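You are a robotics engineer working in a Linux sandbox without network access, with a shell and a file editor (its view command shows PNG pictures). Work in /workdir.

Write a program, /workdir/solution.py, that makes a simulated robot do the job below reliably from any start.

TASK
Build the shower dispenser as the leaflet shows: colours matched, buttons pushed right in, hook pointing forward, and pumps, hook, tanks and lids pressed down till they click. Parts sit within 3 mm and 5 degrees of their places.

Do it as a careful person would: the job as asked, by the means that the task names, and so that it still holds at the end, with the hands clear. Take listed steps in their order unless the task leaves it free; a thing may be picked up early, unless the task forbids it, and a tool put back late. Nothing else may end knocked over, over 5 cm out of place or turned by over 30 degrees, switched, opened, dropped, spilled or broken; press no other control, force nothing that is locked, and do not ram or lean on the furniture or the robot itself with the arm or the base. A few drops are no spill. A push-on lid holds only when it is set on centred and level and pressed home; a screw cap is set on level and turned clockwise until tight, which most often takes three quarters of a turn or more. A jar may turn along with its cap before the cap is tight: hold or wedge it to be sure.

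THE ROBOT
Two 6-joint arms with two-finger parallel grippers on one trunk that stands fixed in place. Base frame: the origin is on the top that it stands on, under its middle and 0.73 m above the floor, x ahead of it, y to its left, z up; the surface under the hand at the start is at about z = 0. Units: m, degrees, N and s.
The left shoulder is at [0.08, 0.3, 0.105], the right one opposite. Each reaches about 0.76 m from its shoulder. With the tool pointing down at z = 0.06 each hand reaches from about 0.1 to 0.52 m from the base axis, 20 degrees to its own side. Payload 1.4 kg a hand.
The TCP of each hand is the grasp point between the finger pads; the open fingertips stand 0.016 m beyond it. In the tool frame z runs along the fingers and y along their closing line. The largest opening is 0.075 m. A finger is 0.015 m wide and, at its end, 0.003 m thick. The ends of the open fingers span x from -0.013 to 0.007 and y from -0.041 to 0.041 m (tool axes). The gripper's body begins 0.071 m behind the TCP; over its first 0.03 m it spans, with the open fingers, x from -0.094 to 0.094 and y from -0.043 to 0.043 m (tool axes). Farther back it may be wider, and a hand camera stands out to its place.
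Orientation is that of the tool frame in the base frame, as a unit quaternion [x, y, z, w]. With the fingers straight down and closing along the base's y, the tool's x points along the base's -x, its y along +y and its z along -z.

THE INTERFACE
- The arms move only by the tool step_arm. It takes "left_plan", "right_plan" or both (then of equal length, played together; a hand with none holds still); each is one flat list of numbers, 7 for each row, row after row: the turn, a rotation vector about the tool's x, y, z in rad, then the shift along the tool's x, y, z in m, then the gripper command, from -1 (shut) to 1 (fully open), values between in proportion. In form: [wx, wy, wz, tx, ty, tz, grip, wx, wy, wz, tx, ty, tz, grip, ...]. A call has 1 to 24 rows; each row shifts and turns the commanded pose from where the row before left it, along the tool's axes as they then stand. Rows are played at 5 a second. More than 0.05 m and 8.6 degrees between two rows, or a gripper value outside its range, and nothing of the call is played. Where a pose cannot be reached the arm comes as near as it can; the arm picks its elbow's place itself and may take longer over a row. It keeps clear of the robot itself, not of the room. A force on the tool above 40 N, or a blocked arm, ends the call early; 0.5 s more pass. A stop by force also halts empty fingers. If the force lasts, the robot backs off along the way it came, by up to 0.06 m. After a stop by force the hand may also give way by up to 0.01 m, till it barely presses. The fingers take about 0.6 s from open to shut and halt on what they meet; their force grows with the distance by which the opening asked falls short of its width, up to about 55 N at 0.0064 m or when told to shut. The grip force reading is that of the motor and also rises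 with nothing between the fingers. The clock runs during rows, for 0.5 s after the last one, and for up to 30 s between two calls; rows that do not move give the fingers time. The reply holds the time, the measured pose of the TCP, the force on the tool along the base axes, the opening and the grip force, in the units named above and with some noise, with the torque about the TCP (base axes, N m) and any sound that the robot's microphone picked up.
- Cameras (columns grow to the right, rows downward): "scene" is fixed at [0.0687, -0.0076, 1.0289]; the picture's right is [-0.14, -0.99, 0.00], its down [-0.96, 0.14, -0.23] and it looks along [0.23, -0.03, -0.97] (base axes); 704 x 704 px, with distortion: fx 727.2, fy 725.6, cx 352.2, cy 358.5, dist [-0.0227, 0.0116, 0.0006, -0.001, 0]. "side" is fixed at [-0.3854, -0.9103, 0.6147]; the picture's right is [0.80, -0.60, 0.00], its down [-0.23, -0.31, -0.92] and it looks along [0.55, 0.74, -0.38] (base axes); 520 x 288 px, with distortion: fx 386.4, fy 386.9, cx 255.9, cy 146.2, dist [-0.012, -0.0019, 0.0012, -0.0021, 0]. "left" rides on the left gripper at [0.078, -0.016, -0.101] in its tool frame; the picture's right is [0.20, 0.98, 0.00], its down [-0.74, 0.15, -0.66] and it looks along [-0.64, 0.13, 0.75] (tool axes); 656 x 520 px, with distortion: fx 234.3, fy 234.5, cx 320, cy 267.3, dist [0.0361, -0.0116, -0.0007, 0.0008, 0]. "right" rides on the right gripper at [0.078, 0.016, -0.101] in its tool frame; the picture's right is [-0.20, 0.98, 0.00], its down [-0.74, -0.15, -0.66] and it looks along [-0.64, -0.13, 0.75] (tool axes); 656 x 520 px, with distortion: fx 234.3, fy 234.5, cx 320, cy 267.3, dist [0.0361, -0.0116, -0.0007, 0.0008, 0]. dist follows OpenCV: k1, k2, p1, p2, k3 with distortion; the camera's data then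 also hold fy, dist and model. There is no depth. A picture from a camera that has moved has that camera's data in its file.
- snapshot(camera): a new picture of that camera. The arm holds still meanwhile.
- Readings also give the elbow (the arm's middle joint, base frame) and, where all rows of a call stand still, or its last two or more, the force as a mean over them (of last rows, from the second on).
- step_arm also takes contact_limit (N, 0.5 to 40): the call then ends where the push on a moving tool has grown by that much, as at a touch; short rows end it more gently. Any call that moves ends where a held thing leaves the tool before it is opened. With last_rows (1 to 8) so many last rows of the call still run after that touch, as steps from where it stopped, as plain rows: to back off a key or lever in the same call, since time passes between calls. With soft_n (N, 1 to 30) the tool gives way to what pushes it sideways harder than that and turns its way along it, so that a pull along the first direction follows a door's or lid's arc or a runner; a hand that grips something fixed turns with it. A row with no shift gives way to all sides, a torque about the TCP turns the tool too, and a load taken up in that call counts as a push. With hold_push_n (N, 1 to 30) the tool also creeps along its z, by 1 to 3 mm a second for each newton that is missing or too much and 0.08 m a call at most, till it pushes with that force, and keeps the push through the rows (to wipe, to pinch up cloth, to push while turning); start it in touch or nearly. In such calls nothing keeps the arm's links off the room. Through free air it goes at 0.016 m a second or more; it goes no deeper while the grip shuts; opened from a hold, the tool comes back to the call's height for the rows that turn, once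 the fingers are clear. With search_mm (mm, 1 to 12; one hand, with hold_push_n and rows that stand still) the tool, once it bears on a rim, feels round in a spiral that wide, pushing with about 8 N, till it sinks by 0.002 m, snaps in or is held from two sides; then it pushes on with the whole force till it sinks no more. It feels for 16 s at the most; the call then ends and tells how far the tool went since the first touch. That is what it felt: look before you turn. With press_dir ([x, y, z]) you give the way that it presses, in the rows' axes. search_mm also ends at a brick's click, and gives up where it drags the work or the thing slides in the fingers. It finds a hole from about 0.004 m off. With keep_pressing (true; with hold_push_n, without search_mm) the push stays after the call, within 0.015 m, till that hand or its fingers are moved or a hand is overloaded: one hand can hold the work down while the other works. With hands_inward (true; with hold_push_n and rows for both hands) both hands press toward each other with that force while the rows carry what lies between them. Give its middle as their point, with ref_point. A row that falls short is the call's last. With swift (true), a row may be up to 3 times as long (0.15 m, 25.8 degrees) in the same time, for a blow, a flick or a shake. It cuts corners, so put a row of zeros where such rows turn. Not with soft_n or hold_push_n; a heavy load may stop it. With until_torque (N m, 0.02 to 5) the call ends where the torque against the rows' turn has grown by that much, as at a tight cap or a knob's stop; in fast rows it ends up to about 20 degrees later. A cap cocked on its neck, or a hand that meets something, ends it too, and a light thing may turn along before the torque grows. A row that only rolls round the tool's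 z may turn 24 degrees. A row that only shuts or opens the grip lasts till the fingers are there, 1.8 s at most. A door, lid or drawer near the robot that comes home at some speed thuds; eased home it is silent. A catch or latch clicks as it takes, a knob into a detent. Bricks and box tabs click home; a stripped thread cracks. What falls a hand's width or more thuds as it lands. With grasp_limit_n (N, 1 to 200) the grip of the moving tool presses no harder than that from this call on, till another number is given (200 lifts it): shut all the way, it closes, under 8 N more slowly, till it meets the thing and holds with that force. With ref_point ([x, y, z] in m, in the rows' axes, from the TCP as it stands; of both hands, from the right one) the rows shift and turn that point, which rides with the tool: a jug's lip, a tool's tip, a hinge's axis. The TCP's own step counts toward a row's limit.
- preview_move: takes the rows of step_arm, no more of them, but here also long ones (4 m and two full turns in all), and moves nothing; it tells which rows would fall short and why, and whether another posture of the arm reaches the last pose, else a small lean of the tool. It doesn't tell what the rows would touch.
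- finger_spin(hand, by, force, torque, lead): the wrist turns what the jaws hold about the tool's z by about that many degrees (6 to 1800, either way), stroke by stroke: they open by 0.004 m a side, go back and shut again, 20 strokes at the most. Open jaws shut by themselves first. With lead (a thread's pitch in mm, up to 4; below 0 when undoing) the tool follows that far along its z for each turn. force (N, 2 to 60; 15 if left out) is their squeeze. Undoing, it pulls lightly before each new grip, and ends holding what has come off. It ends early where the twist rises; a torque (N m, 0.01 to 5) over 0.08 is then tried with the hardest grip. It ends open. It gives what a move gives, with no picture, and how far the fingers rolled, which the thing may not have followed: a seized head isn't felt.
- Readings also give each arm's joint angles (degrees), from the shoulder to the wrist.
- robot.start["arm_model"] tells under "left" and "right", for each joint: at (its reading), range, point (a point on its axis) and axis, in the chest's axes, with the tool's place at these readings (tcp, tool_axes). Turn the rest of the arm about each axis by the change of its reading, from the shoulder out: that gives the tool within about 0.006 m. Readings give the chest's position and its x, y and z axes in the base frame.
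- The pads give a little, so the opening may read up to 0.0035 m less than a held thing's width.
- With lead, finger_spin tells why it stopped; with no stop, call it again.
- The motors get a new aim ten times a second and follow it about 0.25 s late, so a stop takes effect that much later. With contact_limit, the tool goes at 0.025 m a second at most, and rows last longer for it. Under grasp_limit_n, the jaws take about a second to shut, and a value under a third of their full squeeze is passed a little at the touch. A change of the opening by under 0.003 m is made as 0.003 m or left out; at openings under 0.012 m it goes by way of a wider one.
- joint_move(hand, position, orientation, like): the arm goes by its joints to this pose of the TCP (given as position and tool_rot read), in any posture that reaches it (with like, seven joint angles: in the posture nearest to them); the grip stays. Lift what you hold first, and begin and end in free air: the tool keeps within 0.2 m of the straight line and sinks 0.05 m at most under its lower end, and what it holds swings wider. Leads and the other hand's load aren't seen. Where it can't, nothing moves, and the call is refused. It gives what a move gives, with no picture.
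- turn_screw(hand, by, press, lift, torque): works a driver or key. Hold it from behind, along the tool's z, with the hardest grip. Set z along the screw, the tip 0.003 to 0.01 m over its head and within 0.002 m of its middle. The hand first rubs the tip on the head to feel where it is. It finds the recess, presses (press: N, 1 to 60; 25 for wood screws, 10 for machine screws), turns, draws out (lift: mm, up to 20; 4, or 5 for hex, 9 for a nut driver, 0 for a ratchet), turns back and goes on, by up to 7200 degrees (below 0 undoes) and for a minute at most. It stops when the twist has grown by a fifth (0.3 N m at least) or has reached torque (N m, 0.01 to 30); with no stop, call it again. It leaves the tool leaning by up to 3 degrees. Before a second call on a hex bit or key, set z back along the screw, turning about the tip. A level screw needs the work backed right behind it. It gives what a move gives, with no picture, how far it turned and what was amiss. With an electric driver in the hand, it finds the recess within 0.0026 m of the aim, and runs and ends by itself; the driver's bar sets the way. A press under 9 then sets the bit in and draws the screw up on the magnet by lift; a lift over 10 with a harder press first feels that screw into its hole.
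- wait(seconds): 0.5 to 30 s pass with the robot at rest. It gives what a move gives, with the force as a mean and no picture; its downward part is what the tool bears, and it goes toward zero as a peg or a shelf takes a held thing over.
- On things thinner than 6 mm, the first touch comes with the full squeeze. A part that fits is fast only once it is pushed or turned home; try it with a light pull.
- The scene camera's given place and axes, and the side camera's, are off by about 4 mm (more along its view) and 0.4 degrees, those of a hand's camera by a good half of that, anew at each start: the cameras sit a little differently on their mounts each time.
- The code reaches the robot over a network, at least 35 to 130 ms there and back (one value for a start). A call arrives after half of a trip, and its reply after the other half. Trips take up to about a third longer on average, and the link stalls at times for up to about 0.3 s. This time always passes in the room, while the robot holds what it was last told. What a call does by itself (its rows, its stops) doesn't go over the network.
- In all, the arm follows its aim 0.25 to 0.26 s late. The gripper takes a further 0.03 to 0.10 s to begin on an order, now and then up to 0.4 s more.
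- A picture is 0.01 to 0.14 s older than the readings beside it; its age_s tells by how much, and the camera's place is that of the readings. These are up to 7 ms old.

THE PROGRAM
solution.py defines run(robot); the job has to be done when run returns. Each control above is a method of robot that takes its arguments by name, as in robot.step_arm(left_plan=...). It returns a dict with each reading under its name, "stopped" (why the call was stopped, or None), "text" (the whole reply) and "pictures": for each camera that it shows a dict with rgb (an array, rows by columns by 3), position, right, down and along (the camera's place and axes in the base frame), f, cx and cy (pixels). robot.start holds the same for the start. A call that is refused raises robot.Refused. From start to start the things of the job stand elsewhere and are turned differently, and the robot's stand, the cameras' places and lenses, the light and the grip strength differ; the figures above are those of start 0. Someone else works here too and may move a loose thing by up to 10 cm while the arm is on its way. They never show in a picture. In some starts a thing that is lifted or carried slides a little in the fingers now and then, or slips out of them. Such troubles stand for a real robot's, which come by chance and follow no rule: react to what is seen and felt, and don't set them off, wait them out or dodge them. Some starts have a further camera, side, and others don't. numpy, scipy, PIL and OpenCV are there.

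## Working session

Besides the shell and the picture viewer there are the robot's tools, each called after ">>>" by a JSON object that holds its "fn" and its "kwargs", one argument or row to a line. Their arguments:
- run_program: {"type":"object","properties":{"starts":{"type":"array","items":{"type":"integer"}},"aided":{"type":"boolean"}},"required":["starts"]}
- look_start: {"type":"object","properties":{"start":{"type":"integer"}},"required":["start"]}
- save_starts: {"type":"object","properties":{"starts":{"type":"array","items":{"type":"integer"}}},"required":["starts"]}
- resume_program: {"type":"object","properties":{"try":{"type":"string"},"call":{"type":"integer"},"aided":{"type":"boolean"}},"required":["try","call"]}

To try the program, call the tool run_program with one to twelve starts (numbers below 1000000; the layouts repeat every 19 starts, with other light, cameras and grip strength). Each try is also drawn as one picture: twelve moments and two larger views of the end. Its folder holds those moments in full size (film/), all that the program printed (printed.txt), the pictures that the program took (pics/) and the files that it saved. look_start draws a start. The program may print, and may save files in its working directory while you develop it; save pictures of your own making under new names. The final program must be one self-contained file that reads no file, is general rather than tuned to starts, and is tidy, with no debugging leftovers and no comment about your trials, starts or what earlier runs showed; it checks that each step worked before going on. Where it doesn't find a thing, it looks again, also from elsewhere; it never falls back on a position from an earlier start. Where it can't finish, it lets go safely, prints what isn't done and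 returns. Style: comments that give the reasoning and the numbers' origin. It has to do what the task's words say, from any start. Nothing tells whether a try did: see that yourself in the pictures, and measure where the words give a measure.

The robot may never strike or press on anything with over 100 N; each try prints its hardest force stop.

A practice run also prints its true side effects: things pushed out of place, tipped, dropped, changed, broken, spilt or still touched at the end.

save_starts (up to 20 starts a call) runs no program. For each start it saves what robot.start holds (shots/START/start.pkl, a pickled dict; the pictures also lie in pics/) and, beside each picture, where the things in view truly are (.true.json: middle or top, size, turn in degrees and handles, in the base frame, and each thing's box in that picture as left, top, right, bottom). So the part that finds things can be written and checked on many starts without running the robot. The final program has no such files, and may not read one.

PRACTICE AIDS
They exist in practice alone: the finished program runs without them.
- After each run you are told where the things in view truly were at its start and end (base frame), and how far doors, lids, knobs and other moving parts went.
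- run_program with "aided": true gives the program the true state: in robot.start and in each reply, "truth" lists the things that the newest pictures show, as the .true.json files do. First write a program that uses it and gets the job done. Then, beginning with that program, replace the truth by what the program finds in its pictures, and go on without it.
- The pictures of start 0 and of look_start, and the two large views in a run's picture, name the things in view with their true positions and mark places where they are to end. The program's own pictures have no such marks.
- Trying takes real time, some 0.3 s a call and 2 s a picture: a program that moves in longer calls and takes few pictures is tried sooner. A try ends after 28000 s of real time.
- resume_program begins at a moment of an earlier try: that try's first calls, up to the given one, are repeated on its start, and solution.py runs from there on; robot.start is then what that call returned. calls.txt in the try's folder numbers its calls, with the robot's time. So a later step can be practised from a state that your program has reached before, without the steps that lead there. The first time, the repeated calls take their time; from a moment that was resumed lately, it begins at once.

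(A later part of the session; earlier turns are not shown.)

```bash
cd /workdir; cat src/c_vision.py src/d_space.py
```

```text
# --------------------------------------------------------------------------
# Vision: fitting a shape's edges to pictures.
# --------------------------------------------------------------------------

def soft(value, width):
    return 1 / (1 + np.exp(np.clip(-value / width, -20, 20)))


def sample(image, pixels):
    """Bilinear look-up of an n x m array of pixels."""
    return cv2.remap(image, pixels.astype(np.float32), None, cv2.INTER_LINEAR,
                     borderMode=cv2.BORDER_REPLICATE)


def given_pose(picture):
    axes = np.array([picture["right"], picture["down"], picture["along"]]).T
    return rigid(Rotation.from_matrix(axes).as_matrix(), picture["position"])


class View:
    """A picture, its camera's pose, and how much each pixel has each look."""

    def __init__(self, picture, pose, solids=()):
        self.pose, self.solids = pose, list(solids)
        self.rgb = picture["rgb"].astype(np.float32)
        self.focal = np.array([picture["f"], picture.get("fy", picture["f"])])
        self.centre = np.array([picture["cx"], picture["cy"]])
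        self.lens = np.array(picture.get("dist", np.zeros(5)), float)
        self.size = np.array(self.rgb.shape[1::-1])
        # Ratios of the channels stay put when the light changes. As logarithms
        # (red / green, blue / green), the board is at (0.31, -0.16).
        red, green, blue = np.log(cv2.GaussianBlur(self.rgb, (0, 0), 0.7) + 8).transpose(2, 0, 1)
        u, v, level = red - green, blue - green, (red + green + blue) / 3
        board = (abs(u - 0.31) < 0.12) & (abs(v + 0.16) < 0.12) & (abs(level - 4.45) < 0.45)
        middle = 4.5
        if board.mean() > 0.02:
            u, v = u - np.median(u[board]) + 0.31, v - np.median(v[board]) - 0.16
            middle = np.median(level[board])
        # The limits lie between white (0.05, 0) and each colour with the lamp's glare on it.
        tints = np.array([np.minimum(v - u - 0.16, -u - 0.03), np.minimum(u - 0.15, u + 1.5 * v - 0.26),
                          np.minimum(-u, -v) - 0.06])
        grey = soft(0.23 - u + v, 0.05) * soft(-tints.max(0), 0.035)
        # A part tints the white beside it, so its own fuller colour must count for more.
        colours = list(soft(tints, 0.035) * np.clip(0.7 + tints, 0.7, 1.2))
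        bright = soft(level - middle - 0.2, 0.1)
        brown = soft(u - 0.22, 0.03) * soft(-v, 0.03) * soft(middle + 0.5 - level, 0.1)
        # A pump is told from the board by its hue, and from grey things by its brightness.
        black, white = grey * (1 - bright), grey * bright
        self.looks = np.array(colours + [2 * level, -2 * level, grey, black, brown, soft(-v - 0.8, 0.05),
                                         0.8 * (black - level), 0.5 * (white + grey + level), 2 * level],
                              np.float32)
        # How much a step in brightness, either way, counts for an edge of each look.
        self.blind = 1.0 * (np.array(LOOKS) == "crease")

    def project(self, points):
        local = (points - self.pose[:3, 3]) @ self.pose[:3, :3]
        flat = local[..., :2] / np.maximum(local[..., 2:], 0.01)
        x, y = flat[..., 0], flat[..., 1]
        k1, k2, p1, p2, k3 = self.lens
        r2 = np.minimum(x * x + y * y, 3.6)  # the lens model folds back beyond the corners
        gain = 1 + r2 * (k1 + r2 * (k2 + r2 * k3))
        bent = np.stack([x * gain + 2 * p1 * x * y + p2 * (r2 + 2 * x * x),
                         y * gain + 2 * p2 * x * y + p1 * (r2 + 2 * y * y)], -1)
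        return bent * self.focal + self.centre

    def at_height(self, pixels, z):
        """Where the rays of these pixels meet a level plane."""
        flat = cv2.undistortPoints(((pixels - self.centre) / self.focal).reshape(-1, 1, 2),
                                   np.eye(3), self.lens)[:, 0]
        rays = np.c_[flat, np.ones(len(flat))] @ self.pose[:3, :3].T
        eye = self.pose[:3, 3]
        return eye + rays * ((z - eye[2]) / np.minimum(rays[:, 2], -1e-3))[:, None]

    def scale(self, point):
        """Pixels per metre at a point."""
        return self.focal[0] / np.maximum((point - self.pose[:3, 3]) @ self.pose[:3, 2], 0.03)

    def outline(self, corners):
        """A mask of what a convex thing with these corners covers."""
        pairs = np.array(list(itertools.combinations(corners, 2)))
        points = np.linspace(pairs[:, 0], pairs[:, 1], 12).reshape(-1, 3)
        points = points[unit(points - self.pose[:3, 3]) @ self.pose[:3, 2] > 0.3]
        mask = np.zeros(self.size[::-1], np.uint8)
        if len(points) > 2:
            cv2.fillConvexPoly(mask, cv2.convexHull(np.rint(self.project(points)).astype(np.int32)), 1)
        return mask

    def blobs(self, look, z, allowed, least=0.5):
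        """Patches of a look, laid on a level plane: their points and areas."""
        mask = (self.looks[LOOKS.index(look)] > least).astype(np.uint8) & allowed
        mask = cv2.morphologyEx(mask, cv2.MORPH_OPEN, np.ones((3, 3), np.uint8))
        for contour in cv2.findContours(mask, cv2.RETR_LIST, cv2.CHAIN_APPROX_NONE)[0]:
            if cv2.contourArea(contour, oriented=True) < 0:  # the others are holes
                points = self.at_height(contour[:, 0].astype(float), z)
                yield points, cv2.contourArea(points[:, :2].astype(np.float32))

    def sees(self, points, solids=()):
        """Which points are in the picture, with no solid in front of them."""
        pixels, eye = self.project(points), self.pose[:3, 3]
        seen = ((pixels > 3) & (pixels < self.size - 4)).all(1)
        seen &= (points - eye) @ self.pose[:3, 2] > 0.02
        for planes in self.solids + list(solids):
            start = planes[:, :3] @ eye + planes[:, 3]
            rate = (points[seen] - eye) @ planes[:, :3].T
            share = -start / np.where(abs(rate) < 1e-12, 1e-12, rate)
            enter = np.where(rate < 0, share, 0).max(1)
            leave = np.where(rate >= 0, share, 1).min(1)
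            seen[seen] = np.maximum(enter, 0) >= np.minimum(leave, 1)
        return seen

    def edges(self, shape, pose, solids=()):
        """The edge samples in sight: numbers, points, pixels and inward normals."""
        to_eye = unit(carry(inverse(pose), self.pose[None, :3, 3]) - shape.points)
        least = np.where(shape.hidden.any(1), 0, 0.15)  # marks blur at a grazing angle
        # An edge seen end on covers few pixels, so it keeps only as few of its samples.
        kept = np.arange(len(least)) * 0.618 % 1 < 1.25 * across(shape.along, to_eye)
        facing = (shape.face * to_eye).sum(1)
        if shape.chrome:  # a face that mirrors the board cannot be told from it
            kept &= shape.hidden.any(1) | ((2 * facing[:, None] * shape.face - to_eye) @ pose[2, :3] > 0)
        index = np.flatnonzero(kept & (facing > least) & ((shape.hidden * to_eye).sum(1) <= 0))
        points = carry(pose, shape.points[index])
        seen = self.sees(points, list(solids) + placed(shape, pose, -0.4 * MM))
        index, points = index[seen], points[seen]
        pixels = self.project(points)
        along, inward = (self.project(points + 1e-4 * way[index] @ pose[:3, :3].T) - pixels
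                         for way in (shape.along, shape.inward))
        normals = unit(along[:, ::-1] * [-1, 1])
        return index, points, pixels, normals * np.sign((normals * inward).sum(1))[:, None]

    def contrast(self, looks, pixels, normals, reach):
        """How much more of its look lies inside each edge than outside it."""
        inner, outer = (np.clip(np.rint(pixels + way * reach * normals), 0, self.size - 1).astype(int)
                        for way in (1, -1))
        step = self.looks[looks, inner[..., 1], inner[..., 0]] - self.looks[looks, outer[..., 1], outer[..., 0]]
        if self.blind[looks].any():
            plain = self.looks[-1, inner[..., 1], inner[..., 0]] - self.looks[-1, outer[..., 1], outer[..., 0]]
            step = np.where(self.blind[looks], np.maximum(step, self.blind[looks] * np.minimum(abs(plain), 1)), step)
        return np.clip(step, -0.5, 1)

    def support(self, shape, pose, solids):
        """A coarse count of the edge samples that are borne out."""
        index, _, pixels, normals = self.edges(shape, pose, solids)
        return self.contrast(shape.look[index], pixels, normals, max(2, 2.5 * MM * self.scale(pose[:3, 3]))).sum()

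    def search(self, looks, pixels, normals, reach):
        """The offset of the best edge along each normal, and its strength (0 to 1)."""
        offsets = np.arange(-round(2 * reach), round(2 * reach) + 1) / 2
        line = pixels[:, None] + offsets[:, None] * normals[:, None]
        across = normals[:, None]
        step = length(sample(self.rgb, line + across / 2) - sample(self.rgb, line - across / 2))
        match = sum(self.contrast(looks[:, None], line, across, r) for r in (1.6, 2.8)) / 2
        strength = np.clip(1.3 * match, 0, 1) * np.minimum(1.3 * step / (step + 10), 1)
        peak = (step[:, 1:-1] >= step[:, 2:]) & (step[:, 1:-1] > step[:, :-2])
        strength = strength[:, 1:-1] * peak
        best = (strength * np.exp(-0.5 * (offsets[1:-1] / reach) ** 2)).argmax(1)
        row = np.arange(len(best))
        a, b, c = (step[row, best + k] for k in range(3))
        fine = np.clip(0.5 * (a - c) / np.minimum(a - 2 * b + c, -1e-6), -1, 1)
        return offsets[best + 1] + fine / 2, strength[row, best]

    def slopes(self, points, normals, frame):
        """Pixels that each edge moves along its normal for a twist in `frame`."""
        local = (points - self.pose[:3, 3]) @ self.pose[:3, :3]
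        pull = normals * self.focal / local[:, 2:]
        pull = np.c_[pull, -(pull * local[:, :2]).sum(1) / local[:, 2]]
        pull = pull @ self.pose[:3, :3].T @ frame[:3, :3]
        return np.c_[np.cross(carry(inverse(frame), points), pull), pull]


def placed(shape, pose, grow=1.5 * MM):
    """A shape's solids at a pose, as planes."""
    back = inverse(pose)
    return [planes @ back - [0, 0, 0, grow] for planes in shape.solids]


@dataclass
class Fit:
    pose: np.ndarray
    score: float        # the share of the edges in sight that were found in place
    count: int          # edge samples in sight
    weight: np.ndarray  # what the pictures tell of a twist in the fit's frame (1 / covariance)

    @property
    def merit(self):
        """The edges explained, beyond the 0.3 of them that chance may give."""
        return (self.score - 0.3) * self.count


def fit(views, shape, guess, sigma, frame=None, solids=()):
    """The pose of a shape that is off `guess` by about `sigma`, a twist in `frame`."""
    frame = shift(guess[:3, 3]) if frame is None else frame
    local = inverse(frame) @ guess
    rng = np.random.default_rng(0)

    def sightings(six):
        pose = frame @ twist(six) @ local
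        found = [(view, *view.edges(shape, pose, solids)) for view in views]
        return [entry for entry in found if len(entry[1])]

    def doubt(found, sigma):
        """By how many pixels the edges may be off."""
        return max([np.sqrt(((view.slopes(points, normals, frame) * sigma) ** 2).sum(1).mean())
                    for view, _, points, _, normals in found], default=0)

    # Far off, nearest edges mislead: draw poses and keep the best, in rounds.
    six, width = np.zeros(6), sigma
    found = sightings(six)
    for _ in range(7):
        off = doubt(found, width)
        if off < 1.5:
            break
        draws = six + width * np.r_[np.zeros((1, 6)), rng.normal(size=(300, 6))]
        poses, merit = frame @ twist(draws) @ local, -0.7 * ((draws / sigma) ** 2).sum(1)
        for view, index, points, _, normals in found:
            pick = rng.permutation(len(index))[:200]
            pixels = view.project(carry(poses, shape.points[index[pick]]))
            widest = np.maximum(5 * MM * view.scale(points[pick, None]), 5)  # within the narrower marks
            for reach in (2, np.clip(off / 2, 3, widest)):
                merit += view.contrast(shape.look[index[pick]], pixels, normals[pick], reach).sum(1) / 2
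        best = draws[np.argsort(-merit)[:15]]
        six, width = best[:7].mean(0), 0.25 * width + 0.75 * best.std(0)
        found = sightings(six)

    # Then Gauss-Newton on the distances to the edges, searching ever nearer.
    weight, hits = np.zeros((6, 6)), [np.zeros(0)]
    for reach in (6, 4, 3, 2.5, 2, 2):
        if not found:
            break
        # Close by, the 0.25 mm to which a shape is known count for more than the blur.
        coarse = np.concatenate([np.hypot(0.95, 0.35 * MM * view.scale(points))
                                 for view, _, points, _, _ in found])
        reach = min(reach, 2 + 2 * doubt(found, sigma))
        slope, offset, strength = (np.concatenate(column) for column in zip(*[
            (view.slopes(points, normals, frame),
             *view.search(shape.look[index], pixels, normals, reach * np.median(coarse) ** 2))
            for view, index, points, pixels, normals in found]))
        slope, offset, step = slope / coarse[:, None], offset / coarse, np.zeros(6)
        for _ in range(4):
            miss = offset - slope @ step
            trust = strength / (1 + (miss / (reach / 4)) ** 2) / (reach / 3) ** 2
            weight = slope.T @ (trust[:, None] * slope)
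            step = np.linalg.solve(weight + np.diag(sigma ** -2.0),
                                   slope.T @ (trust * offset) - six / sigma ** 2)
        hits = [strength * np.exp(-0.5 * ((offset - slope @ step) / 0.8) ** 2)]
        six = untwist(twist(step) @ twist(six))
        found = sightings(six)
    hits = hits[0]
    return Fit(frame @ twist(six) @ local, hits.sum() / max(len(hits), 1), len(hits), weight)


def sweep(view, shape, poses, span, solids=()):
    """Slide a shape over the table from each pose; the best places, likeliest first."""
    step = 3 * MM if max(span) < 0.06 else 5 * MM
    slides = np.stack(np.meshgrid(*(np.arange(-s, s + MM, step) for s in span)), -1).reshape(-1, 2)
    results = []
    for pose in poses:
        index, points, pixels, normals = view.edges(shape, pose, solids)
        if len(index) < 12:
            continue
        pick = np.unique(np.linspace(0, len(index) - 1, 90).astype(int))
        rates = np.array([view.project(points[pick] + MM * way) - pixels[pick] for way in (X, Y)]) / MM
        moved = pixels[pick] + np.tensordot(slides, rates, 1)
        reach = max(2, step * view.scale(pose[:3, 3]))
        merit = view.contrast(shape.look[index[pick]], moved, normals[pick], reach).mean(1)
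        # Of two equal matches, the one that explains more edges is the likelier.
        results.append((merit.max() * len(index) ** 0.3, shift([*slides[merit.argmax()], 0]) @ pose))
    return [pose for _, pose in sorted(results, key=lambda result: -result[0])]


# --------------------------------------------------------------------------
# Room to move: the arm is a set of balls, and everything else a set of boxes.
# --------------------------------------------------------------------------

def hand_balls():
    """Rows of x, y, z, radius in the tool frame, and which finger carries each ball."""
    rows = []
    # A finger is a wedge. Along its slanting back edge the balls lie close together,
    # or a box's edge would pass between them.
    for k, z in enumerate((14.5, 11, 7, 3, -2, -6, -11, -16, -22, -35, -52)):
        radius = np.interp(z, (-52, -11, 14.5), (25, 7.5, 3.3)) / 2
        back = np.interp(z, (-52, -22, 14.5), (-60, -38, -7))
        rows += [(x, side * radius, z, radius, side) for side in (1, -1)
                 for x in np.linspace(back + radius, 6 - radius, 1 if k in (1, 3, 5, 7) else 3)]
    # The rest is padded by 4 mm or more, as the pose is less sure far from the TCP.
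    rows += [(x, y, -80, 21, 0) for x in (-78, -52, -27, -3) for y in (-26, 0, 26)]  # palm
    rows += [(-44, 0, z, 38, 0) for z in (-115, -145, -175)]                         # roll motor
    rows += [(x, 0, -118, 22, 0) for x in (15, 45)]                                  # camera's stalk
    rows = np.array(rows)
    return rows[:, :4] * MM, rows[:, 4]


HAND_BALLS, FINGER_OF_BALL = hand_balls()
FORE_BALLS = np.array([(0, 0, z, 0.045) for z in (0.1, 0.15, 0.2, 0.25)])
WRIST_BALLS = np.array([(x, 0, WRIST, 0.04) for x in (-0.045, 0, 0.045)])
CAMERA_RADIUS = 26 * MM
NO_LOAD = np.zeros((0, 4))
LEVER = np.array([0.4, 0.4, 0.35, 0.25, 0.2, 0.1])  # about how far a radian moves the hand


def hand_points(gap):
    return HAND_BALLS[:, :3] + np.multiply.outer(np.multiply.outer(gap / 2, FINGER_OF_BALL), Y)


def box(low, high, frame=np.eye(4)):
    """A box, as its middle's pose and half sizes, from two corners in mm."""
    low, high = np.multiply(low, MM), np.multiply(high, MM)
    return frame @ shift((low + high) / 2), (high - low) / 2


def box_gaps(points, radii, boxes):
    """The least gap between sets of balls (... x n x 3) and each box: ... x boxes."""
    flat = np.ascontiguousarray(points.reshape(-1, 3).T, np.float32)
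    back = inverse(np.array([pose for pose, _ in boxes])).astype(np.float32)
    gaps = []
    for frame, (_, half) in zip(back, boxes):
        out = abs(frame[:3, :3] @ flat + frame[:3, 3:]) - half[:, None].astype(np.float32)
        gap = np.sqrt((np.maximum(out, 0) ** 2).sum(0)) + np.minimum(out.max(0), 0)
        gaps.append((gap.reshape(points.shape[:-1]) - radii).min(-1))
    return np.stack(gaps, -1)


def arm_balls(base, q, gap, load=NO_LOAD):
    """Middles and radii of the balls of a hand, its load, its wrist and its forearm."""
    _, fore, wrist, tool = links(base, q)
    groups = [(tool, hand_points(gap)), (tool, load[:, :3]), (wrist, WRIST_BALLS[:, :3]),
              (fore, FORE_BALLS[:, :3])]
    return (np.concatenate([carry(frame, middles) for frame, middles in groups], -2),
            np.concatenate([HAND_BALLS, load, WRIST_BALLS, FORE_BALLS])[:, 3])


def route(start, goal, room, rng):
    """Joint waypoints from start to goal, or None: a roadmap whose edges are tried lazily.

    room(q) gives the gap to each obstacle.
    """
    def far(a, b):
        return length((a - b) * LEVER)

    ends = np.array([start, goal])
    at_ends, least = room(ends), min(limit_gap(ends).min(), 0)
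    at_ends = np.minimum(at_ends, np.maximum(at_ends.min(1, keepdims=True), 10 * MM)) - 2 * MM

    def free(q):
        # 25 mm cover the sag and the corners that the lagging arm cuts. The ends may
        # have less, and from there the room must grow.
        need = (at_ends + 0.12 * far(q[:, None], ends)[..., None]).min(1)
        return (room(q) >= np.minimum(need, 25 * MM)).all(1) & (limit_gap(q) >= least)

    if free(np.linspace(start, goal, int(far(start, goal) / 0.012) + 2)).all():
        return ends
    share = np.clip(rng.uniform(-0.3, 1.3, (500, 1)), 0, 1)
    noise = rng.normal([0, -0.6, -0.3, 0.3, 0, 0], 0.6, (500, 6)) * rng.uniform(0.1, 0.9, (500, 1))
    nodes = np.clip(start + share * (goal - start) + noise, LOWEST + 3 * DEG, HIGHEST - 3 * DEG)
    nodes = np.vstack([ends, nodes[free(nodes)][:120]])
    cost, tried = far(nodes[:, None], nodes) + 0.03, set()
    for _ in range(600):
        before = dijkstra(cost, indices=0, return_predecessors=True)[1]
        chain = [1]
        while chain[0] > 0:
            chain.insert(0, before[chain[0]])
        if chain[0] < 0:
            break
        for a, b in sorted(set(zip(chain, chain[1:])) - tried):
            tried.add((a, b))
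            if not free(np.linspace(nodes[a], nodes[b], int(cost[a, b] / 0.012))).all():
                cost[a, b] = cost[b, a] = np.inf
                break
        else:
            return nodes[chain]
    return None
```

```bash
cd /workdir; cat src/a_geometry.py src/b_shapes.py; cat dev/trace.py dev/x5.py dev/tr.sh dev/looks.py
```

```text
import contextlib
import itertools
from dataclasses import dataclass

import cv2
import numpy as np
from scipy.sparse.csgraph import dijkstra
from scipy.spatial import ConvexHull
from scipy.spatial.transform import Rotation

MM, DEG = 0.001, np.pi / 180
X, Y, Z = np.eye(3)


# --------------------------------------------------------------------------
# Rigid motions. Poses are 4 x 4 matrices; all of these also take stacks.
# --------------------------------------------------------------------------

def rigid(turn=np.eye(3), place=np.zeros(3)):
    turn, place = np.asarray(turn, float), np.asarray(place, float)
    pose = np.zeros(np.broadcast_shapes(turn.shape[:-2], place.shape[:-1]) + (4, 4))
    pose[..., :3, :3], pose[..., :3, 3], pose[..., 3, 3] = turn, place, 1
    return pose


def shift(by):
    return rigid(place=by)


def spin(vector):
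    """The pose that turns by a rotation vector."""
    vector = np.asarray(vector, float)
    turn = Rotation.from_rotvec(vector.reshape(-1, 3)).as_matrix()
    return rigid(turn.reshape(vector.shape[:-1] + (3, 3)))


def about(axis, radians):
    return spin(np.multiply.outer(radians, axis))


def inverse(pose):
    turn = np.swapaxes(pose[..., :3, :3], -1, -2)
    return rigid(turn, -(turn @ pose[..., :3, 3:])[..., 0])


def twist(six):
    """The pose of a rotation vector and a shift, given as six numbers."""
    six = np.asarray(six, float)
    return shift(six[..., 3:]) @ spin(six[..., :3])


def untwist(pose):
    vector = Rotation.from_matrix(pose[..., :3, :3].reshape(-1, 3, 3)).as_rotvec()
    return np.concatenate([vector.reshape(pose.shape[:-2] + (3,)), pose[..., :3, 3]], -1)


def carry(pose, points):
    """Points (n x 3) of a frame, as seen from outside it."""
    return points @ np.swapaxes(pose[..., :3, :3], -1, -2) + pose[..., None, :3, 3]


def length(vectors):
    return np.linalg.norm(vectors, axis=-1)


def unit(vectors):
    vectors = np.asarray(vectors, float)
    return vectors / (length(vectors)[..., None] + 1e-12)


def across(vector, axis):
    """The length of a vector's part at right angles to an axis."""
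    return length(np.cross(vector, axis))


def between(a, b):
    """The angle between two unit vectors."""
    return np.arccos(np.clip((a * b).sum(-1), -1, 1))


def apart(a, b):
    """The distance and the angle between two poses."""
    step = untwist(inverse(a) @ b)
    return length(step[..., 3:]), length(step[..., :3])


def spread(degrees, millimetres):
    """Standard deviations of a pose, from one or three numbers of each kind."""
    return np.r_[np.broadcast_to(degrees, 3) * DEG, np.broadcast_to(millimetres, 3) * MM]


# --------------------------------------------------------------------------
# The arms. Joints: base yaw, shoulder, elbow, wrist pitch, wrist tilt, roll,
# signed alike for both arms. The lengths are those of robot.start["arm_model"].
# --------------------------------------------------------------------------

SIDE = {"left": 1, "right": -1}
SHOULDER_OUT, UPPER_ARM, FOREARM, WRIST = 0.020, 0.264, 0.2522, 0.074
FOREARM_BEND = 13.76 * DEG
TOOL = np.array([0.044, 0, 0.1663])  # the TCP, from where the tilt and roll axes cross
# The base could swing farther, but there is no work behind the robot.
# The elbow and the tilt also keep off the angles at which the arm loses a freedom.
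LOWEST = np.array([-125, -88, 32, -88, -78, -118]) * DEG
HIGHEST = np.array([125, 118, 175, 88, 78, 118]) * DEG
FULL_GAP = 0.075
STIFFNESS = np.array([80, 80, 80, 10, 10, 10])  # N m per radian: the force read against the lag
MOST_LEAD = 10 * DEG                            # with a larger lag the arm counts as blocked


def links(base, q):
    """The frames of the upper arm, forearm, wrist and tool at joint angles q."""
    q = np.asarray(q, float)
    upper = (shift(base) @ about(Z, q[..., 0]) @ shift(SHOULDER_OUT * X)
             @ about(Y, q[..., 1]))
    fore = upper @ shift(UPPER_ARM * Z) @ about(Y, q[..., 2] - FOREARM_BEND)
    wrist = fore @ shift(FOREARM * Z) @ about(Y, q[..., 3] + FOREARM_BEND)
    tool = wrist @ shift(WRIST * Z) @ about(X, q[..., 4]) @ about(Z, q[..., 5]) @ shift(TOOL)
    return upper, fore, wrist, tool


def forward(base, q):
    return links(base, q)[3]


def solve(base, pose):
    """Joint angles, elbow up, for tool poses; NaN where the arm is too short."""
    turn = pose[..., :3, :3]
    crossing = pose[..., :3, 3] - turn @ TOOL - base
    yaw = np.arctan2(crossing[..., 1], crossing[..., 0])
    cos, sin = np.cos(yaw)[..., None], np.sin(yaw)[..., None]
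    outward = cos * turn[..., 0, :] + sin * turn[..., 1, :]
    sideways = cos * turn[..., 1, :] - sin * turn[..., 0, :]
    pitch = (np.arctan2(outward[..., 2], turn[..., 2, 2]) + np.pi / 2) % (2 * np.pi) - np.pi / 2
    tilt = -np.arcsin(np.clip(sideways[..., 2], -1, 1))
    roll = np.arctan2(sideways[..., 0], sideways[..., 1])
    out = length(crossing[..., :2]) - SHOULDER_OUT - WRIST * np.sin(pitch)
    up = crossing[..., 2] - WRIST * np.cos(pitch)
    bend = (out ** 2 + up ** 2 - UPPER_ARM ** 2 - FOREARM ** 2) / (2 * UPPER_ARM * FOREARM)
    bend = np.arccos(np.where(abs(bend) <= 1, bend, np.nan))
    shoulder = np.arctan2(out, up) - np.arctan2(FOREARM * np.sin(bend),
                                                UPPER_ARM + FOREARM * np.cos(bend))
    elbow = bend + FOREARM_BEND
    return np.stack([yaw, shoulder, elbow, pitch - shoulder - elbow, tilt, roll], -1)


def jacobian(q):
    """The tool's twist, in its own axes, for a small turn of each joint."""
    return untwist(inverse(forward(X, q)) @ forward(X, q + 1e-5 * np.eye(6))).T / 1e-5


def leads(q, point, force):
    """How far each joint's aim must lead for a point of the tool to push with a force."""
    moved = carry(forward(X, q[..., None, :] + 1e-5 * np.eye(7, 6)), point[..., None, None, :])[..., 0, :]
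    return (moved[..., :6, :] - moved[..., 6:, :]) @ force / 1e-5 / STIFFNESS


def limit_gap(q):
    """The angle left to the nearest limit; below zero if out of reach."""
    q = np.asarray(q, float)
    lean = np.sin(np.cumsum(q[..., 1:4], -1) - [0, FOREARM_BEND, 0])
    out = SHOULDER_OUT + lean @ [UPPER_ARM, FOREARM, WRIST]
    # With the wrist over the base's axis, the base's angle is undefined: stay 6 cm in front.
    gap = np.minimum(np.minimum(q - LOWEST, HIGHEST - q).min(-1), (out - 0.06) / 0.3)
    return np.nan_to_num(gap, nan=-1)


# --------------------------------------------------------------------------
# Shapes of the kit, as edges to look for. Sizes are in mm, measured from
# close-ups. In every part's frame z is up and -x the front when it is built in.
# --------------------------------------------------------------------------

COLOURS = ("blue", "pink", "green")
LOOKS = COLOURS + ("light", "dark", "grey", "black", "brown", "yellow", "barrel", "nozzle", "crease")


class Shape:
    """Sample points on edges, each with the look of its inner side, and convex solids."""

    def __init__(self, spacing, chrome=False):
        self.spacing, self.chrome = spacing, chrome
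        self.rows, self.solids, self.corners = [], [], np.zeros((0, 3))

    def edge(self, a, b, look, face, inward=None, hidden=(0, 0, 0)):
        """Seen while `face` is turned to the camera and `hidden` is not."""
        a, b = np.asarray(a, float), np.asarray(b, float)
        along, count = unit(b - a), max(1, round(length(b - a) / self.spacing))
        inward = np.cross(face, along) if inward is None else inward
        for share in (np.arange(count) + 0.5) / count:
            self.rows.append([*(a + share * (b - a)) * MM, *along, *unit(inward), *face, *hidden,
                              LOOKS.index(look)])

    def patch(self, outline, look):
        """A flat mark; its outline runs anticlockwise as seen from outside."""
        face = unit(np.cross(outline[1] - outline[0], outline[2] - outline[1]))
        for a, b in zip(outline, np.roll(outline, -1, 0)):
            self.edge(a, b, look, face)

    def solid(self, points, look=None, where=lambda middle: True):
        """A convex solid: it hides what is behind it, and shows its silhouette."""
        hull = ConvexHull(points)
        self.solids.append(np.unique(hull.equations.round(6), axis=0) * [1, 1, 1, MM])
        self.corners = np.vstack([self.corners, points[hull.vertices] * MM])
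        for corners, plane, beside in zip(hull.simplices, hull.equations, hull.neighbors):
            for k, other in enumerate(hull.equations[beside, :3]):
                a, b = points[np.delete(corners, k)]
                if look and plane[:3] @ other < 0.9999 and where((a + b) / 2):
                    self.edge(a, b, look, plane[:3], -plane[:3] - other, other)

    def finish(self):
        table = np.array(self.rows).reshape(-1, 16)
        self.points, self.along, self.inward, self.face, self.hidden = np.hsplit(table[:, :15], 5)
        self.look = table[:, 15].astype(int)
        return self

    def joined(self, members):
        """This shape with others at their poses. Of those, only dark and coloured edges are plain enough."""
        whole = Shape(0)
        whole.rows, whole.solids = list(self.rows), list(self.solids)
        for shape, pose in members:
            ways = [way @ pose[:3, :3].T for way in (shape.along, shape.inward, shape.face, shape.hidden)]
            rows = np.hstack([carry(pose, shape.points), *ways, shape.look[:, None]])
            whole.rows += [row for row, look in zip(rows, shape.look) if LOOKS[look] in COLOURS + ("dark",)]
            whole.solids += [planes @ inverse(pose) for planes in shape.solids]
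        return whole.finish()


def ring(radius, z, sides=24):
    angle = np.arange(sides) * 2 * np.pi / sides
    return np.c_[radius * np.cos(angle), radius * np.sin(angle), np.full(sides, z)]


def rounded(half, radius, z):
    """A square with round corners."""
    angle = np.array([0, 30, 60, 90]) * DEG
    return np.array([[(half - radius) * sx + radius * np.cos(a + k * np.pi / 2),
                      (half - radius) * sy + radius * np.sin(a + k * np.pi / 2), z]
                     for k, (sx, sy) in enumerate([(1, 1), (-1, 1), (-1, -1), (1, -1)])
                     for a in angle])


def oblong(middle, u, v):
    return np.array([middle - u - v, middle + u - v, middle + u + v, middle - u + v])


def block(low, high):
    return np.array(list(itertools.product(*zip(low, high))), float)


def rod(a, b, radius):
    along = unit(np.subtract(b, a))
    circle = ring(radius, 0, 12) @ np.array([Y, np.cross(along, Y), along])
    return np.vstack([circle + a, circle + b])


def pump_shape():
    shape = Shape(3)
    shape.solid(np.vstack([ring(10.3, -23), ring(11.8, -21), ring(11.8, 6.3)]), "barrel")
    shape.solid(np.vstack([ring(9, 6.3), ring(9, 19.3), ring(6.1, 23)]), "nozzle")
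    shape.patch(ring(9, 6.3, 18), "light")   # the nozzle's foot
    shape.patch(ring(3.75, 23, 16), "dark")  # its bore
    return shape.finish()


def button_shape(colour):
    shape = Shape(3)
    half = np.array([19.0, 18.0, 11.0])
    shape.solid(np.vstack([block(cut - half, half - cut) for cut in 1.2 * (1 - np.eye(3))]), colour)
    for a, b in itertools.combinations([X, Y, Z, -X, -Y, -Z], 2):
        if a @ b == 0:
            middle, along = (a + b) * (half - 0.55), np.cross(a, b) * (half - 3)
            shape.edge(middle - along, middle + along, "crease", a - b / 9, b - a, a / 9 - b)
    return shape.finish()


def lid_shape(colour):
    shape = Shape(3)
    shape.solid(np.vstack([rounded(27, 7.5, -3), rounded(27, 7.5, 7), rounded(24.5, 5, 9)]), colour)
    shape.solid(np.vstack([rounded(21, 4, -9), rounded(23, 4, -3)]))
    return shape.finish()


def tank_shape(colour):
    """Clear walls, with a band round the foot and a label on every side."""
    shape = Shape(4)
    band = (-43.5, -25.5)
    shape.solid(np.vstack([rounded(27, 7, -47.5), rounded(27, 7, 47.5)]), "grey",
                where=lambda middle: not band[0] < middle[2] < band[1])
    for out in (X, Y, -X, -Y):
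        side = np.cross(Z, out)
        shape.patch(oblong(27.3 * out + 4.5 * Z, 18.9 * side, 22.5 * Z), colour)
        for z, inward in zip(band, (Z, -Z)):
            middle = 27.2 * out + z * Z
            shape.edge(middle - 20 * side, middle + 20 * side, colour, out, inward)
    return shape.finish()


def hook_shape():
    """A block and its wire."""
    shape, half = Shape(2.5, chrome=True), np.array([12, 8, 22])
    shape.solid(block(-half, half))
    for out in (X, Y, Z, -X, -Y, -Z):
        side = np.roll(out, 1)
        shape.patch(oblong(out * half, side * (half - 0.2), np.cross(out, side) * (half - 0.2)), "grey")
    for ends in ([[-12, 0, 12], [-30, 0, 12]], [[-30, 0, 12], [-34, 0, 24]]):  # its bright core only
        shape.solid(rod(*ends, 2.6), "grey", where=lambda middle: length(middle - np.mean(ends, 0)) < 3)
    return shape.finish()


# The body's frame lies on the table under the middle of its outline.
BOARD_TOP, DECK, FRONT, PLATE_TOP = 12, 62, -40.5, 102
BAY = {"blue": 77, "pink": 13, "green": -51}  # y of each colour's column
HOLE_X, SLOT, WINDOW_Z = 7.5, np.array([4.5, -97.5, DECK]), 38


def body_shape():
    shape = Shape(4)
    for colour, y in BAY.items():
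        shape.patch(oblong(np.array([-29.5, y, DECK]), 7 * X, 28 * Y), colour)
        shape.patch(ring(12.5, DECK) + [HOLE_X, y, 0], "dark")
        shape.patch(oblong(np.array([FRONT, y, WINDOW_Z]), -18.5 * Y, 11.5 * Z), "dark")
        shape.patch(oblong(np.array([FRONT, y, 55.8]), -28 * Y, 4.4 * Z), colour)
    shape.patch(oblong(SLOT, 12.5 * X, 8.5 * Y), "dark")
    shape.edge([-40.6, 106, DECK], [-40.6, -106, DECK], "light", Z)
    shape.edge([-36, -111.1, DECK], [36, -111.1, DECK], "light", Z)
    shape.edge([34, 111.1, DECK], [-36, 111.1, DECK], "light", Z)
    shape.edge([40.6, -106, DECK], [40.6, -86, DECK], "light", Z)
    shape.edge([40.5, -85, 101.6], [40.5, 107, 101.6], "grey", Z)
    shape.solid(block([FRONT, -111, BOARD_TOP], [40.5, 111, DECK]))
    shape.solid(block([36.5, -85, DECK], [40.5, 107, 101.6]))
    # The board's outline, far out, steadies the tilt of a view.
    shape.spacing = 12
    shape.patch(block([-133.4, -345.3, 0], [142.3, 371.2, 11.4])[[1, 5, 7, 3]], "brown")
    return shape.finish()


def leaflet_shape():
    """The card in its own frame: it stands on the y axis and faces -x."""
    shape = Shape(10)
    shape.patch(oblong(152 * Z, -210 * Y, 151 * Z), "grey")
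    shape.solid(block([0, -210, 0], [3, 210, 304]))
    shape.spacing = 4
    for colour, y in zip(COLOURS, (-122, -148, -174)):  # the lids in the plan view
        shape.patch(oblong(np.array([0, y, 69]), -11 * Y, 12 * Z), colour)
    return shape.finish()


def finger_shape(gap):
    """Both fingers in the tool frame, as their own camera sees them."""
    shape = Shape(2)
    to_camera = unit([0.6, 0, -0.8])
    for side in (1, -1):
        def at(x, y, z):
            return np.array([x, side * (y + gap / MM / 2), z])
        shape.edge(at(5.7, 3.1, 15), at(5.8, 7.5, -11), "dark", to_camera, -side * Y)
        shape.edge(at(5.8, 7.5, -11), at(6, 21.6, -45), "dark", to_camera, -side * Y)
        for _ in range(3):
            shape.edge(at(5.7, 0.6, 16.2), at(5.7, 2.2, 16.2), "dark", to_camera, -Z)
        shape.edge(at(-9, -0.15, 12), at(-38, 1.05, -21), "dark", to_camera, side * Y)
        for corners in ([(5.7, 0, 16.2), (5.7, 3, 16.2), (-6, 0, 16.2), (-6, 3, 16.2),
                         (6, 0, -11), (6, 7.5, -11), (-29, 0, -11), (-29, 7.5, -11)],
                        [(6, 0, -11), (6, 7.5, -11), (-29, 0, -11), (-29, 7.5, -11),
                         (7, 2, -68), (7, 30, -62), (-75, 2, -62), (-75, 30, -62)]):
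            shape.solid(np.array([at(*corner) for corner in corners]))
    shape.solid(block([-95, -70, -110], [10, 70, -64]))
    return shape.finish()
import os,pickle,time,traceback,functools
from rec import Rec
np.set_printoptions(suppress=True,linewidth=200,precision=2)
def sixs(v): return '['+' '.join('%5.2f'%a for a in np.r_[v[:3]/DEG,v[3:]/MM])+']'
_tr=[None,None]
def T(*a):
    r=_tr[1]; line=('%4d %6.1f '%(r.n,r.time) if r is not None else '')+' '.join(str(x) for x in a)
    if _tr[0] is None: print(line)
    else: _tr[0].write(line+'\n'); _tr[0].flush()
def wrap(cls,name,before=None,after=None):
    f=getattr(cls,name)
    @functools.wraps(f)
    def g(*a,**k):
        c=before(*a,**k) if before else None; t=time.process_time()
        r=f(*a,**k)
        if after: after(r,c,time.process_time()-t,*a,**k)
        return r
    setattr(cls,name,g)
_loc=[]
wrap(Bench,'locate',after=lambda r,c,t,*a:_loc.append(r))
wrap(Job,'register',before=lambda s,arm,v:(_loc.clear(),arm.tool())[1],after=lambda r,c,t,s,arm,v:T('  reg',arm.hand,r,'%.2f/%d x%d'%(_loc[-1].score,_loc[-1].count,len(_loc)),sixs(untwist(inverse(c)@arm.tool())),'%.1fs'%t))
def true_of(p,P):
    """the true entry nearest to pose P, with its centre in the program's frame"""
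    R=_tr[1]
    if R is None or not R.truth: return None
    nm={'pump':'pump unit','hook':'flannel hook'}.get(p.kind.name)
    c=[t for t in R.truth if t['name']==nm or (p.colour and t['name'].startswith(p.colour) and t['name'].endswith(p.kind.name))]
    B=[t for t in R.start['truth'] if t['name']=='dispenser body'][0]['centre']
    ctr=carry(inverse(_job[0].bench.body)@P,np.array([[-0.0125,0,0.0015]])*(p.kind is HOOK))[0]
    c=[(np.array(t['centre'])-[B[0],B[1],0],t) for t in c]
    if not c: return None
    x,t=min(c,key=lambda a:length(a[0]-ctr))
    return 'true %s tilt %s yaw %s, est-true %s'%(np.round(x/MM),t['tilt'],t['yaw'],np.round((ctr-x)/MM,1))
_job=[None]
def rel(P): return sixs(untwist(inverse(_job[0].bench.body)@P))
def pstr(P): P=inverse(_job[0].bench.body)@P; return '%s up%s'%(np.round(P[:3,3]/MM),np.round(P[2,:3],2))
wrap(Job,'find_in_hand',before=lambda s,arm,v,f:arm.grasp,after=lambda r,c,t,s,arm,v,f:T('  hand %.2f/%d'%(s.debug.score,s.debug.count),sixs(untwist(shift(-PAD*Z)@inverse(arm.grasp)@c@shift(PAD*Z))),'gap %.1f'%(arm.gap/MM)))
wrap(Job,'look',after=lambda r,c,t,s,arm,*a,**k:arm.part is not None and T('   ',true_of(arm.part,arm.tool()@inverse(arm.grasp))))
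wrap(Arm,'settle',before=lambda s,*a:_tr[1].n,after=lambda r,c,t,s,g,b,ax,p,w:T('  settle x%d'%(_tr[1].n-c),'%.1f'%(s.aside(g,ax,p)/MM),sixs(untwist(inverse(g)@s.tool()))))
wrap(Arm,'glide',after=lambda r,c,t,s,g,*a:T('  glide',(s.tool()[:3,3]-g[:3,3])/MM,'F',s.force))
wrap(Arm,'set_fingers',after=lambda r,c,t,s,g,**k:T('  fingers %.1f -> %.1f'%(g/MM,s.gap/MM),_tr[1].last[s.hand+'_grip_force']))
wrap(Plan,'pick',after=lambda r,c,t,s,*a,**k:T(' pick',s.part.name,pstr(s.part.pose),'cost %.1f'%r[0],r[1].hand,'lean %.0f'%(np.arccos(np.clip(-r[2][2,2],-1,1))/DEG),'w%.0f'%(s.kind.widths[r[3]]/MM),'%.1fs'%t,true_of(s.part,s.part.pose)))
wrap(Plan,'place',after=lambda r,c,t,s,arm:T(' place','SEAT%.0f'%(r.depth/MM) if r.seat is not None else 'stage',pstr(r.pose),'lean %.0f'%(np.arccos(np.clip(-(r.pose@arm.grasp)[2,2],-1,1))/DEG)))
wrap(Bench,'review',after=lambda r,c,t,s,v,close:T('  review',close,'lost',[p.name for p in r],'missing',[p.name for p in s.parts if p.pose is None and not p.held],'%.1fs'%t))
def odd(r):
    return ' | '.join(l for l in r['text'].split('\n') if not l.startswith(('time','left_','right_','chest','left joints','right joints','truth','stops so far','head pan')))
wrap(Arm,'take',after=lambda r,c,t,s,rep:odd(rep) and _tr[1] is not None and T('  TEXT',odd(rep)[:400]))
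def save_state(job,arm=None):
    R=job.robot; parts=job.bench.parts
    os.makedirs('st',exist_ok=True); st=dict(arm=None if arm is None else job.arms.index(arm),scene=job.scene,rng=job.rng,bench={k:v for k,v in vars(job.bench).items() if k!='parts'},
        parts=[{k:v for k,v in vars(p).items() if k not in('kind','shape','debug')} for p in parts],
        arms=[{k:(parts.index(v) if k=='part' and v is not None else v) for k,v in vars(a).items() if k!='robot'} for a in job.arms],start=R.start.get('truth'))
    pickle.dump(st,open('st/%s_%d.pkl'%('state' if arm is None else 'look',R.n),'wb'))
def load_state(R,path):
    st=pickle.load(open(path,'rb')); job=Job.__new__(Job); job.robot=R; job.bench=Bench(); job.scene=st['scene']; job.rng=st['rng']; job.searches=job.setbacks=0
    vars(job.bench).update(st['bench'])
    for p,d in zip(job.bench.parts,st['parts']): vars(p).update(d)
    job.arms=[]
    for d in st['arms']:
        a=Arm.__new__(Arm); vars(a).update(d); a.robot=R
        if a.part is not None: a.part=job.bench.parts[a.part]
        job.arms.append(a)
    for a,o in zip(job.arms,job.arms[::-1]): a.neighbour=o.outline(o.parked)
    R.start=dict(R.start,truth=st['start']); _job[0]=job; job.looker=None if st.get('arm') is None else job.arms[st['arm']]
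    return job
wrap(Job,'look',before=lambda s,arm,*a,**k:save_state(s,arm))
wrap(Arm,'bear',after=lambda r,c,t,s,g,w,p,F:T('  bear %.0f'%length(F),(carry(s.tool(),p[None])-carry(g,p[None]))[0]/MM,'F',s.force,'lag %.1f'%(abs(s.aim-s.q).max()/DEG)))
wrap(Job,'measure',after=lambda r,c,t,s,p,v:T('  measure %.1f %.2f/%d'%(r/MM,s.debug.score,s.debug.count),sixs(untwist(inverse(p.seat)@p.pose)),true_of(p,p.pose)))
wrap(Job,'sink',before=lambda s,arm,st,*a:T(' gate',sixs(untwist(inverse(shift(st.out*(st.depth+3*MM))@a[0]@inverse(arm.grasp))@arm.tool()@inverse(arm.grasp)))),after=lambda r,c,t,s,arm,st,*a:T(' sink',r,((arm.tool()@inverse(arm.grasp))[:3,3]-st.pose[:3,3])/MM))
wrap(Job,'best_push',after=lambda r,c,t,s,p:T(' push',p.name,r.arm.hand,'cost %.1f lean %.0f'%(r.cost,between(r.tool[:3,2],-Z)/DEG),'%.1fs'%t))
wrap(Job,'look_at',before=lambda s,spot,*a:T(' look_at',np.round(carry(inverse(s.bench.body),spot[None])[0]/MM)))
wrap(Job,'unblock',after=lambda r,c,t,s,plan,cost:T(' unblock',plan.part.name,'->',r.part.name,'%.1fs'%t))
wrap(Part,'arrive',after=lambda r,c,t,s:T('HOME',s.name,true_of(s,s.pose)))
wrap(Job,'report',before=lambda s,tr:T('TROUBLE',tr,'' if isinstance(tr,Trouble) else traceback.format_exc()))
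wrap(Job,'advance',before=lambda s,w:(save_state(s),T('ADVANCE',[p.name for p in w])))
class Cap(BaseException): pass
def _cap(s,*a):
    if s.robot.time>2900: raise Cap()
wrap(Job,'attempt',before=_cap)
def run(robot):
    R=Rec(robot); _tr[:]=[open('trace.txt','w'),R]; job=_job[0]=Job(R); t0=time.time()
    try: job.work(); T('DONE')
    except BaseException: T(traceback.format_exc()); print('failed',traceback.format_exc().splitlines()[-1])
    try: job.finish(); job.picture('scene')
    except BaseException: T(traceback.format_exc())
    T('END real %.0f cpu %.0f'%(time.time()-t0,time.process_time()))
#!/bin/bash
# tr.sh RUN [from] [to] : compact trace
awk -v a=${2:-0} -v b=${3:-99999} '{if ($1 ~ /^[0-9]+$/) n=$1} n+0>=a && n+0<=b' /workdir/runs/$1/trace.txt | grep -v "TEXT head pan" | grep -v "reg .* True" | grep -v "review .* lost \[\] missing \[\]" | sed -E 's/^ *([0-9]+) +[0-9.]+ /\1 /; s/ +/ /g; s/\[ /[/g; s/ \]/]/g; s/\. / /g; s/\.\]/]/g; s/ [0-9.]+s / /; s/ [0-9.]+s$//' | cut -c1-220
"""python3 looks.py RUN n1 n2 ... : redo these looks with the present code (n = number of the snapshot call)"""
from load import *
import rec,load
exec(open('trace.py').read(),vars(load)); from load import *; from load import _tr,_job
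def redo(d,n,L=None):
    R=rec.Replay(d) if L is None else L; R.n=n-1; _tr[:]=[None,R]
    job=load_state(R,f'{d}/st/look_{n-1}.pkl'); load.save_state=lambda *a:None
    return job,job.looker,job.look(job.looker)
def show(job,arm,v,s=1.5,crop=None):
    b=job.bench; items=[(BODY,b.body)]+[(p.shape,p.pose) for p in b.others()]
    im=overlay(v,items,s,gamma=0.7); so=v.solids; v.solids=placed(finger_shape(arm.gap),arm.tool(),-0.5*MM)
    for sh,P,col in ([(arm.part.shape,arm.tool()@inverse(arm.grasp),(0,255,255))] if arm.part else [])+[(finger_shape(arm.gap),arm.tool(),(0,255,0))]:
        for u in v.edges(sh,P)[2]: cv2.circle(im,tuple(np.round(((u+.5)*s-.5)*16).astype(int)),14,col,-1,cv2.LINE_AA,4)
    v.solids=so
    if crop:
        c=v.project(carry(arm.tool(),np.array([[0,0,0.01]])))[0]*s; x,y=np.clip(c-crop/2,0,np.array(im.shape[1::-1])-crop).astype(int); im=im[y:y+crop,x:x+crop]
    return im
if __name__=='__main__':
    d=sys.argv[1]; R=rec.Replay(d); ims=[]; ns=[int(a) for a in sys.argv[2:] if a.isdigit()]; zoom='z' in sys.argv
    for n in ns: ims.append(show(*redo(d,n,R),*((2.5,600) if zoom else (1.4,None))))
    mont(ims,3 if zoom else 2,'../v/a.png',ns)
```

```bash
cd /workdir/dev; grep -n "pop\|TROUBLE\|HOME" ../runs/020_start35/trace.txt | cut -c1-200 | head -40
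```

```text
66:  80  208.4 HOME pump true [ 7. 77. 55.] tilt 0 yaw 151.0, est-true [0.5 0.  0. ]
130: 127  305.2 HOME pump true [  7. -51.  55.] tilt 0 yaw 139.0, est-true [0.5 0.  0. ]
190: 174  407.9 HOME pump true [ 7. 13. 55.] tilt 0 yaw 136.0, est-true [0.5 0.  0. ]
246: 220  496.5 HOME blue button true [-38.  77.  37.] tilt 0 yaw 90.0, est-true [0. 0. 1.]
291: 262  588.1 TROUBLE the pink button is not in its seat 
363: 319  715.5 HOME green button true [-37. -52.  37.] tilt 0 yaw -90.0, est-true [-1.  1.  1.]
374: 330  748.9 HOME pink button true [-37.  13.  37.] tilt 0 yaw -90.0, est-true [-1.  0.  1.]
448: 383  864.5 HOME hook true [ -8. -97.  62.] tilt 0 yaw -91.0, est-true [ 0.  -0.5 -0.5]
516: 436  983.4 HOME blue tank true [  8.  77. 110.] tilt 0 yaw -90.0, est-true [-0.5  0.  -0.5]
582: 491 1112.5 HOME green tank true [  8. -51. 110.] tilt 0 yaw 90.0, est-true [-0.5  0.  -0.5]
628: 529 1198.0 TROUBLE the left arm cannot reach along a straight move 
666: 563 1279.8 TROUBLE the left arm is held up 
711: 597 1359.9 TROUBLE the left arm cannot reach along a straight move 
749: 627 1430.9 TROUBLE the left arm cannot reach along a straight move 
793: 660 1510.2   TEXT heard: pop
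795: 662 1514.8   TEXT heard: pop
799: 668 1527.3 TROUBLE the left arm is held up 
811: 678 1547.1 TROUBLE the left arm was stopped (stopped in row 1 (left hand): the force on the tool passed its limit at 40 N (the readings are from after the stop); the commanded pose is now the mea
820: 684 1565.6 TROUBLE the pink tank is not where it was 
853: 720 1685.2 TROUBLE the pink tank is not to be found 
885: 757 1802.8 TROUBLE the pink tank is not to be found 
917: 794 1919.8 TROUBLE the pink tank is not to be found 
944: 819 1994.2 TROUBLE the pink tank is not where it was 
974: 852 2112.3 TROUBLE the right arm is held up 
```

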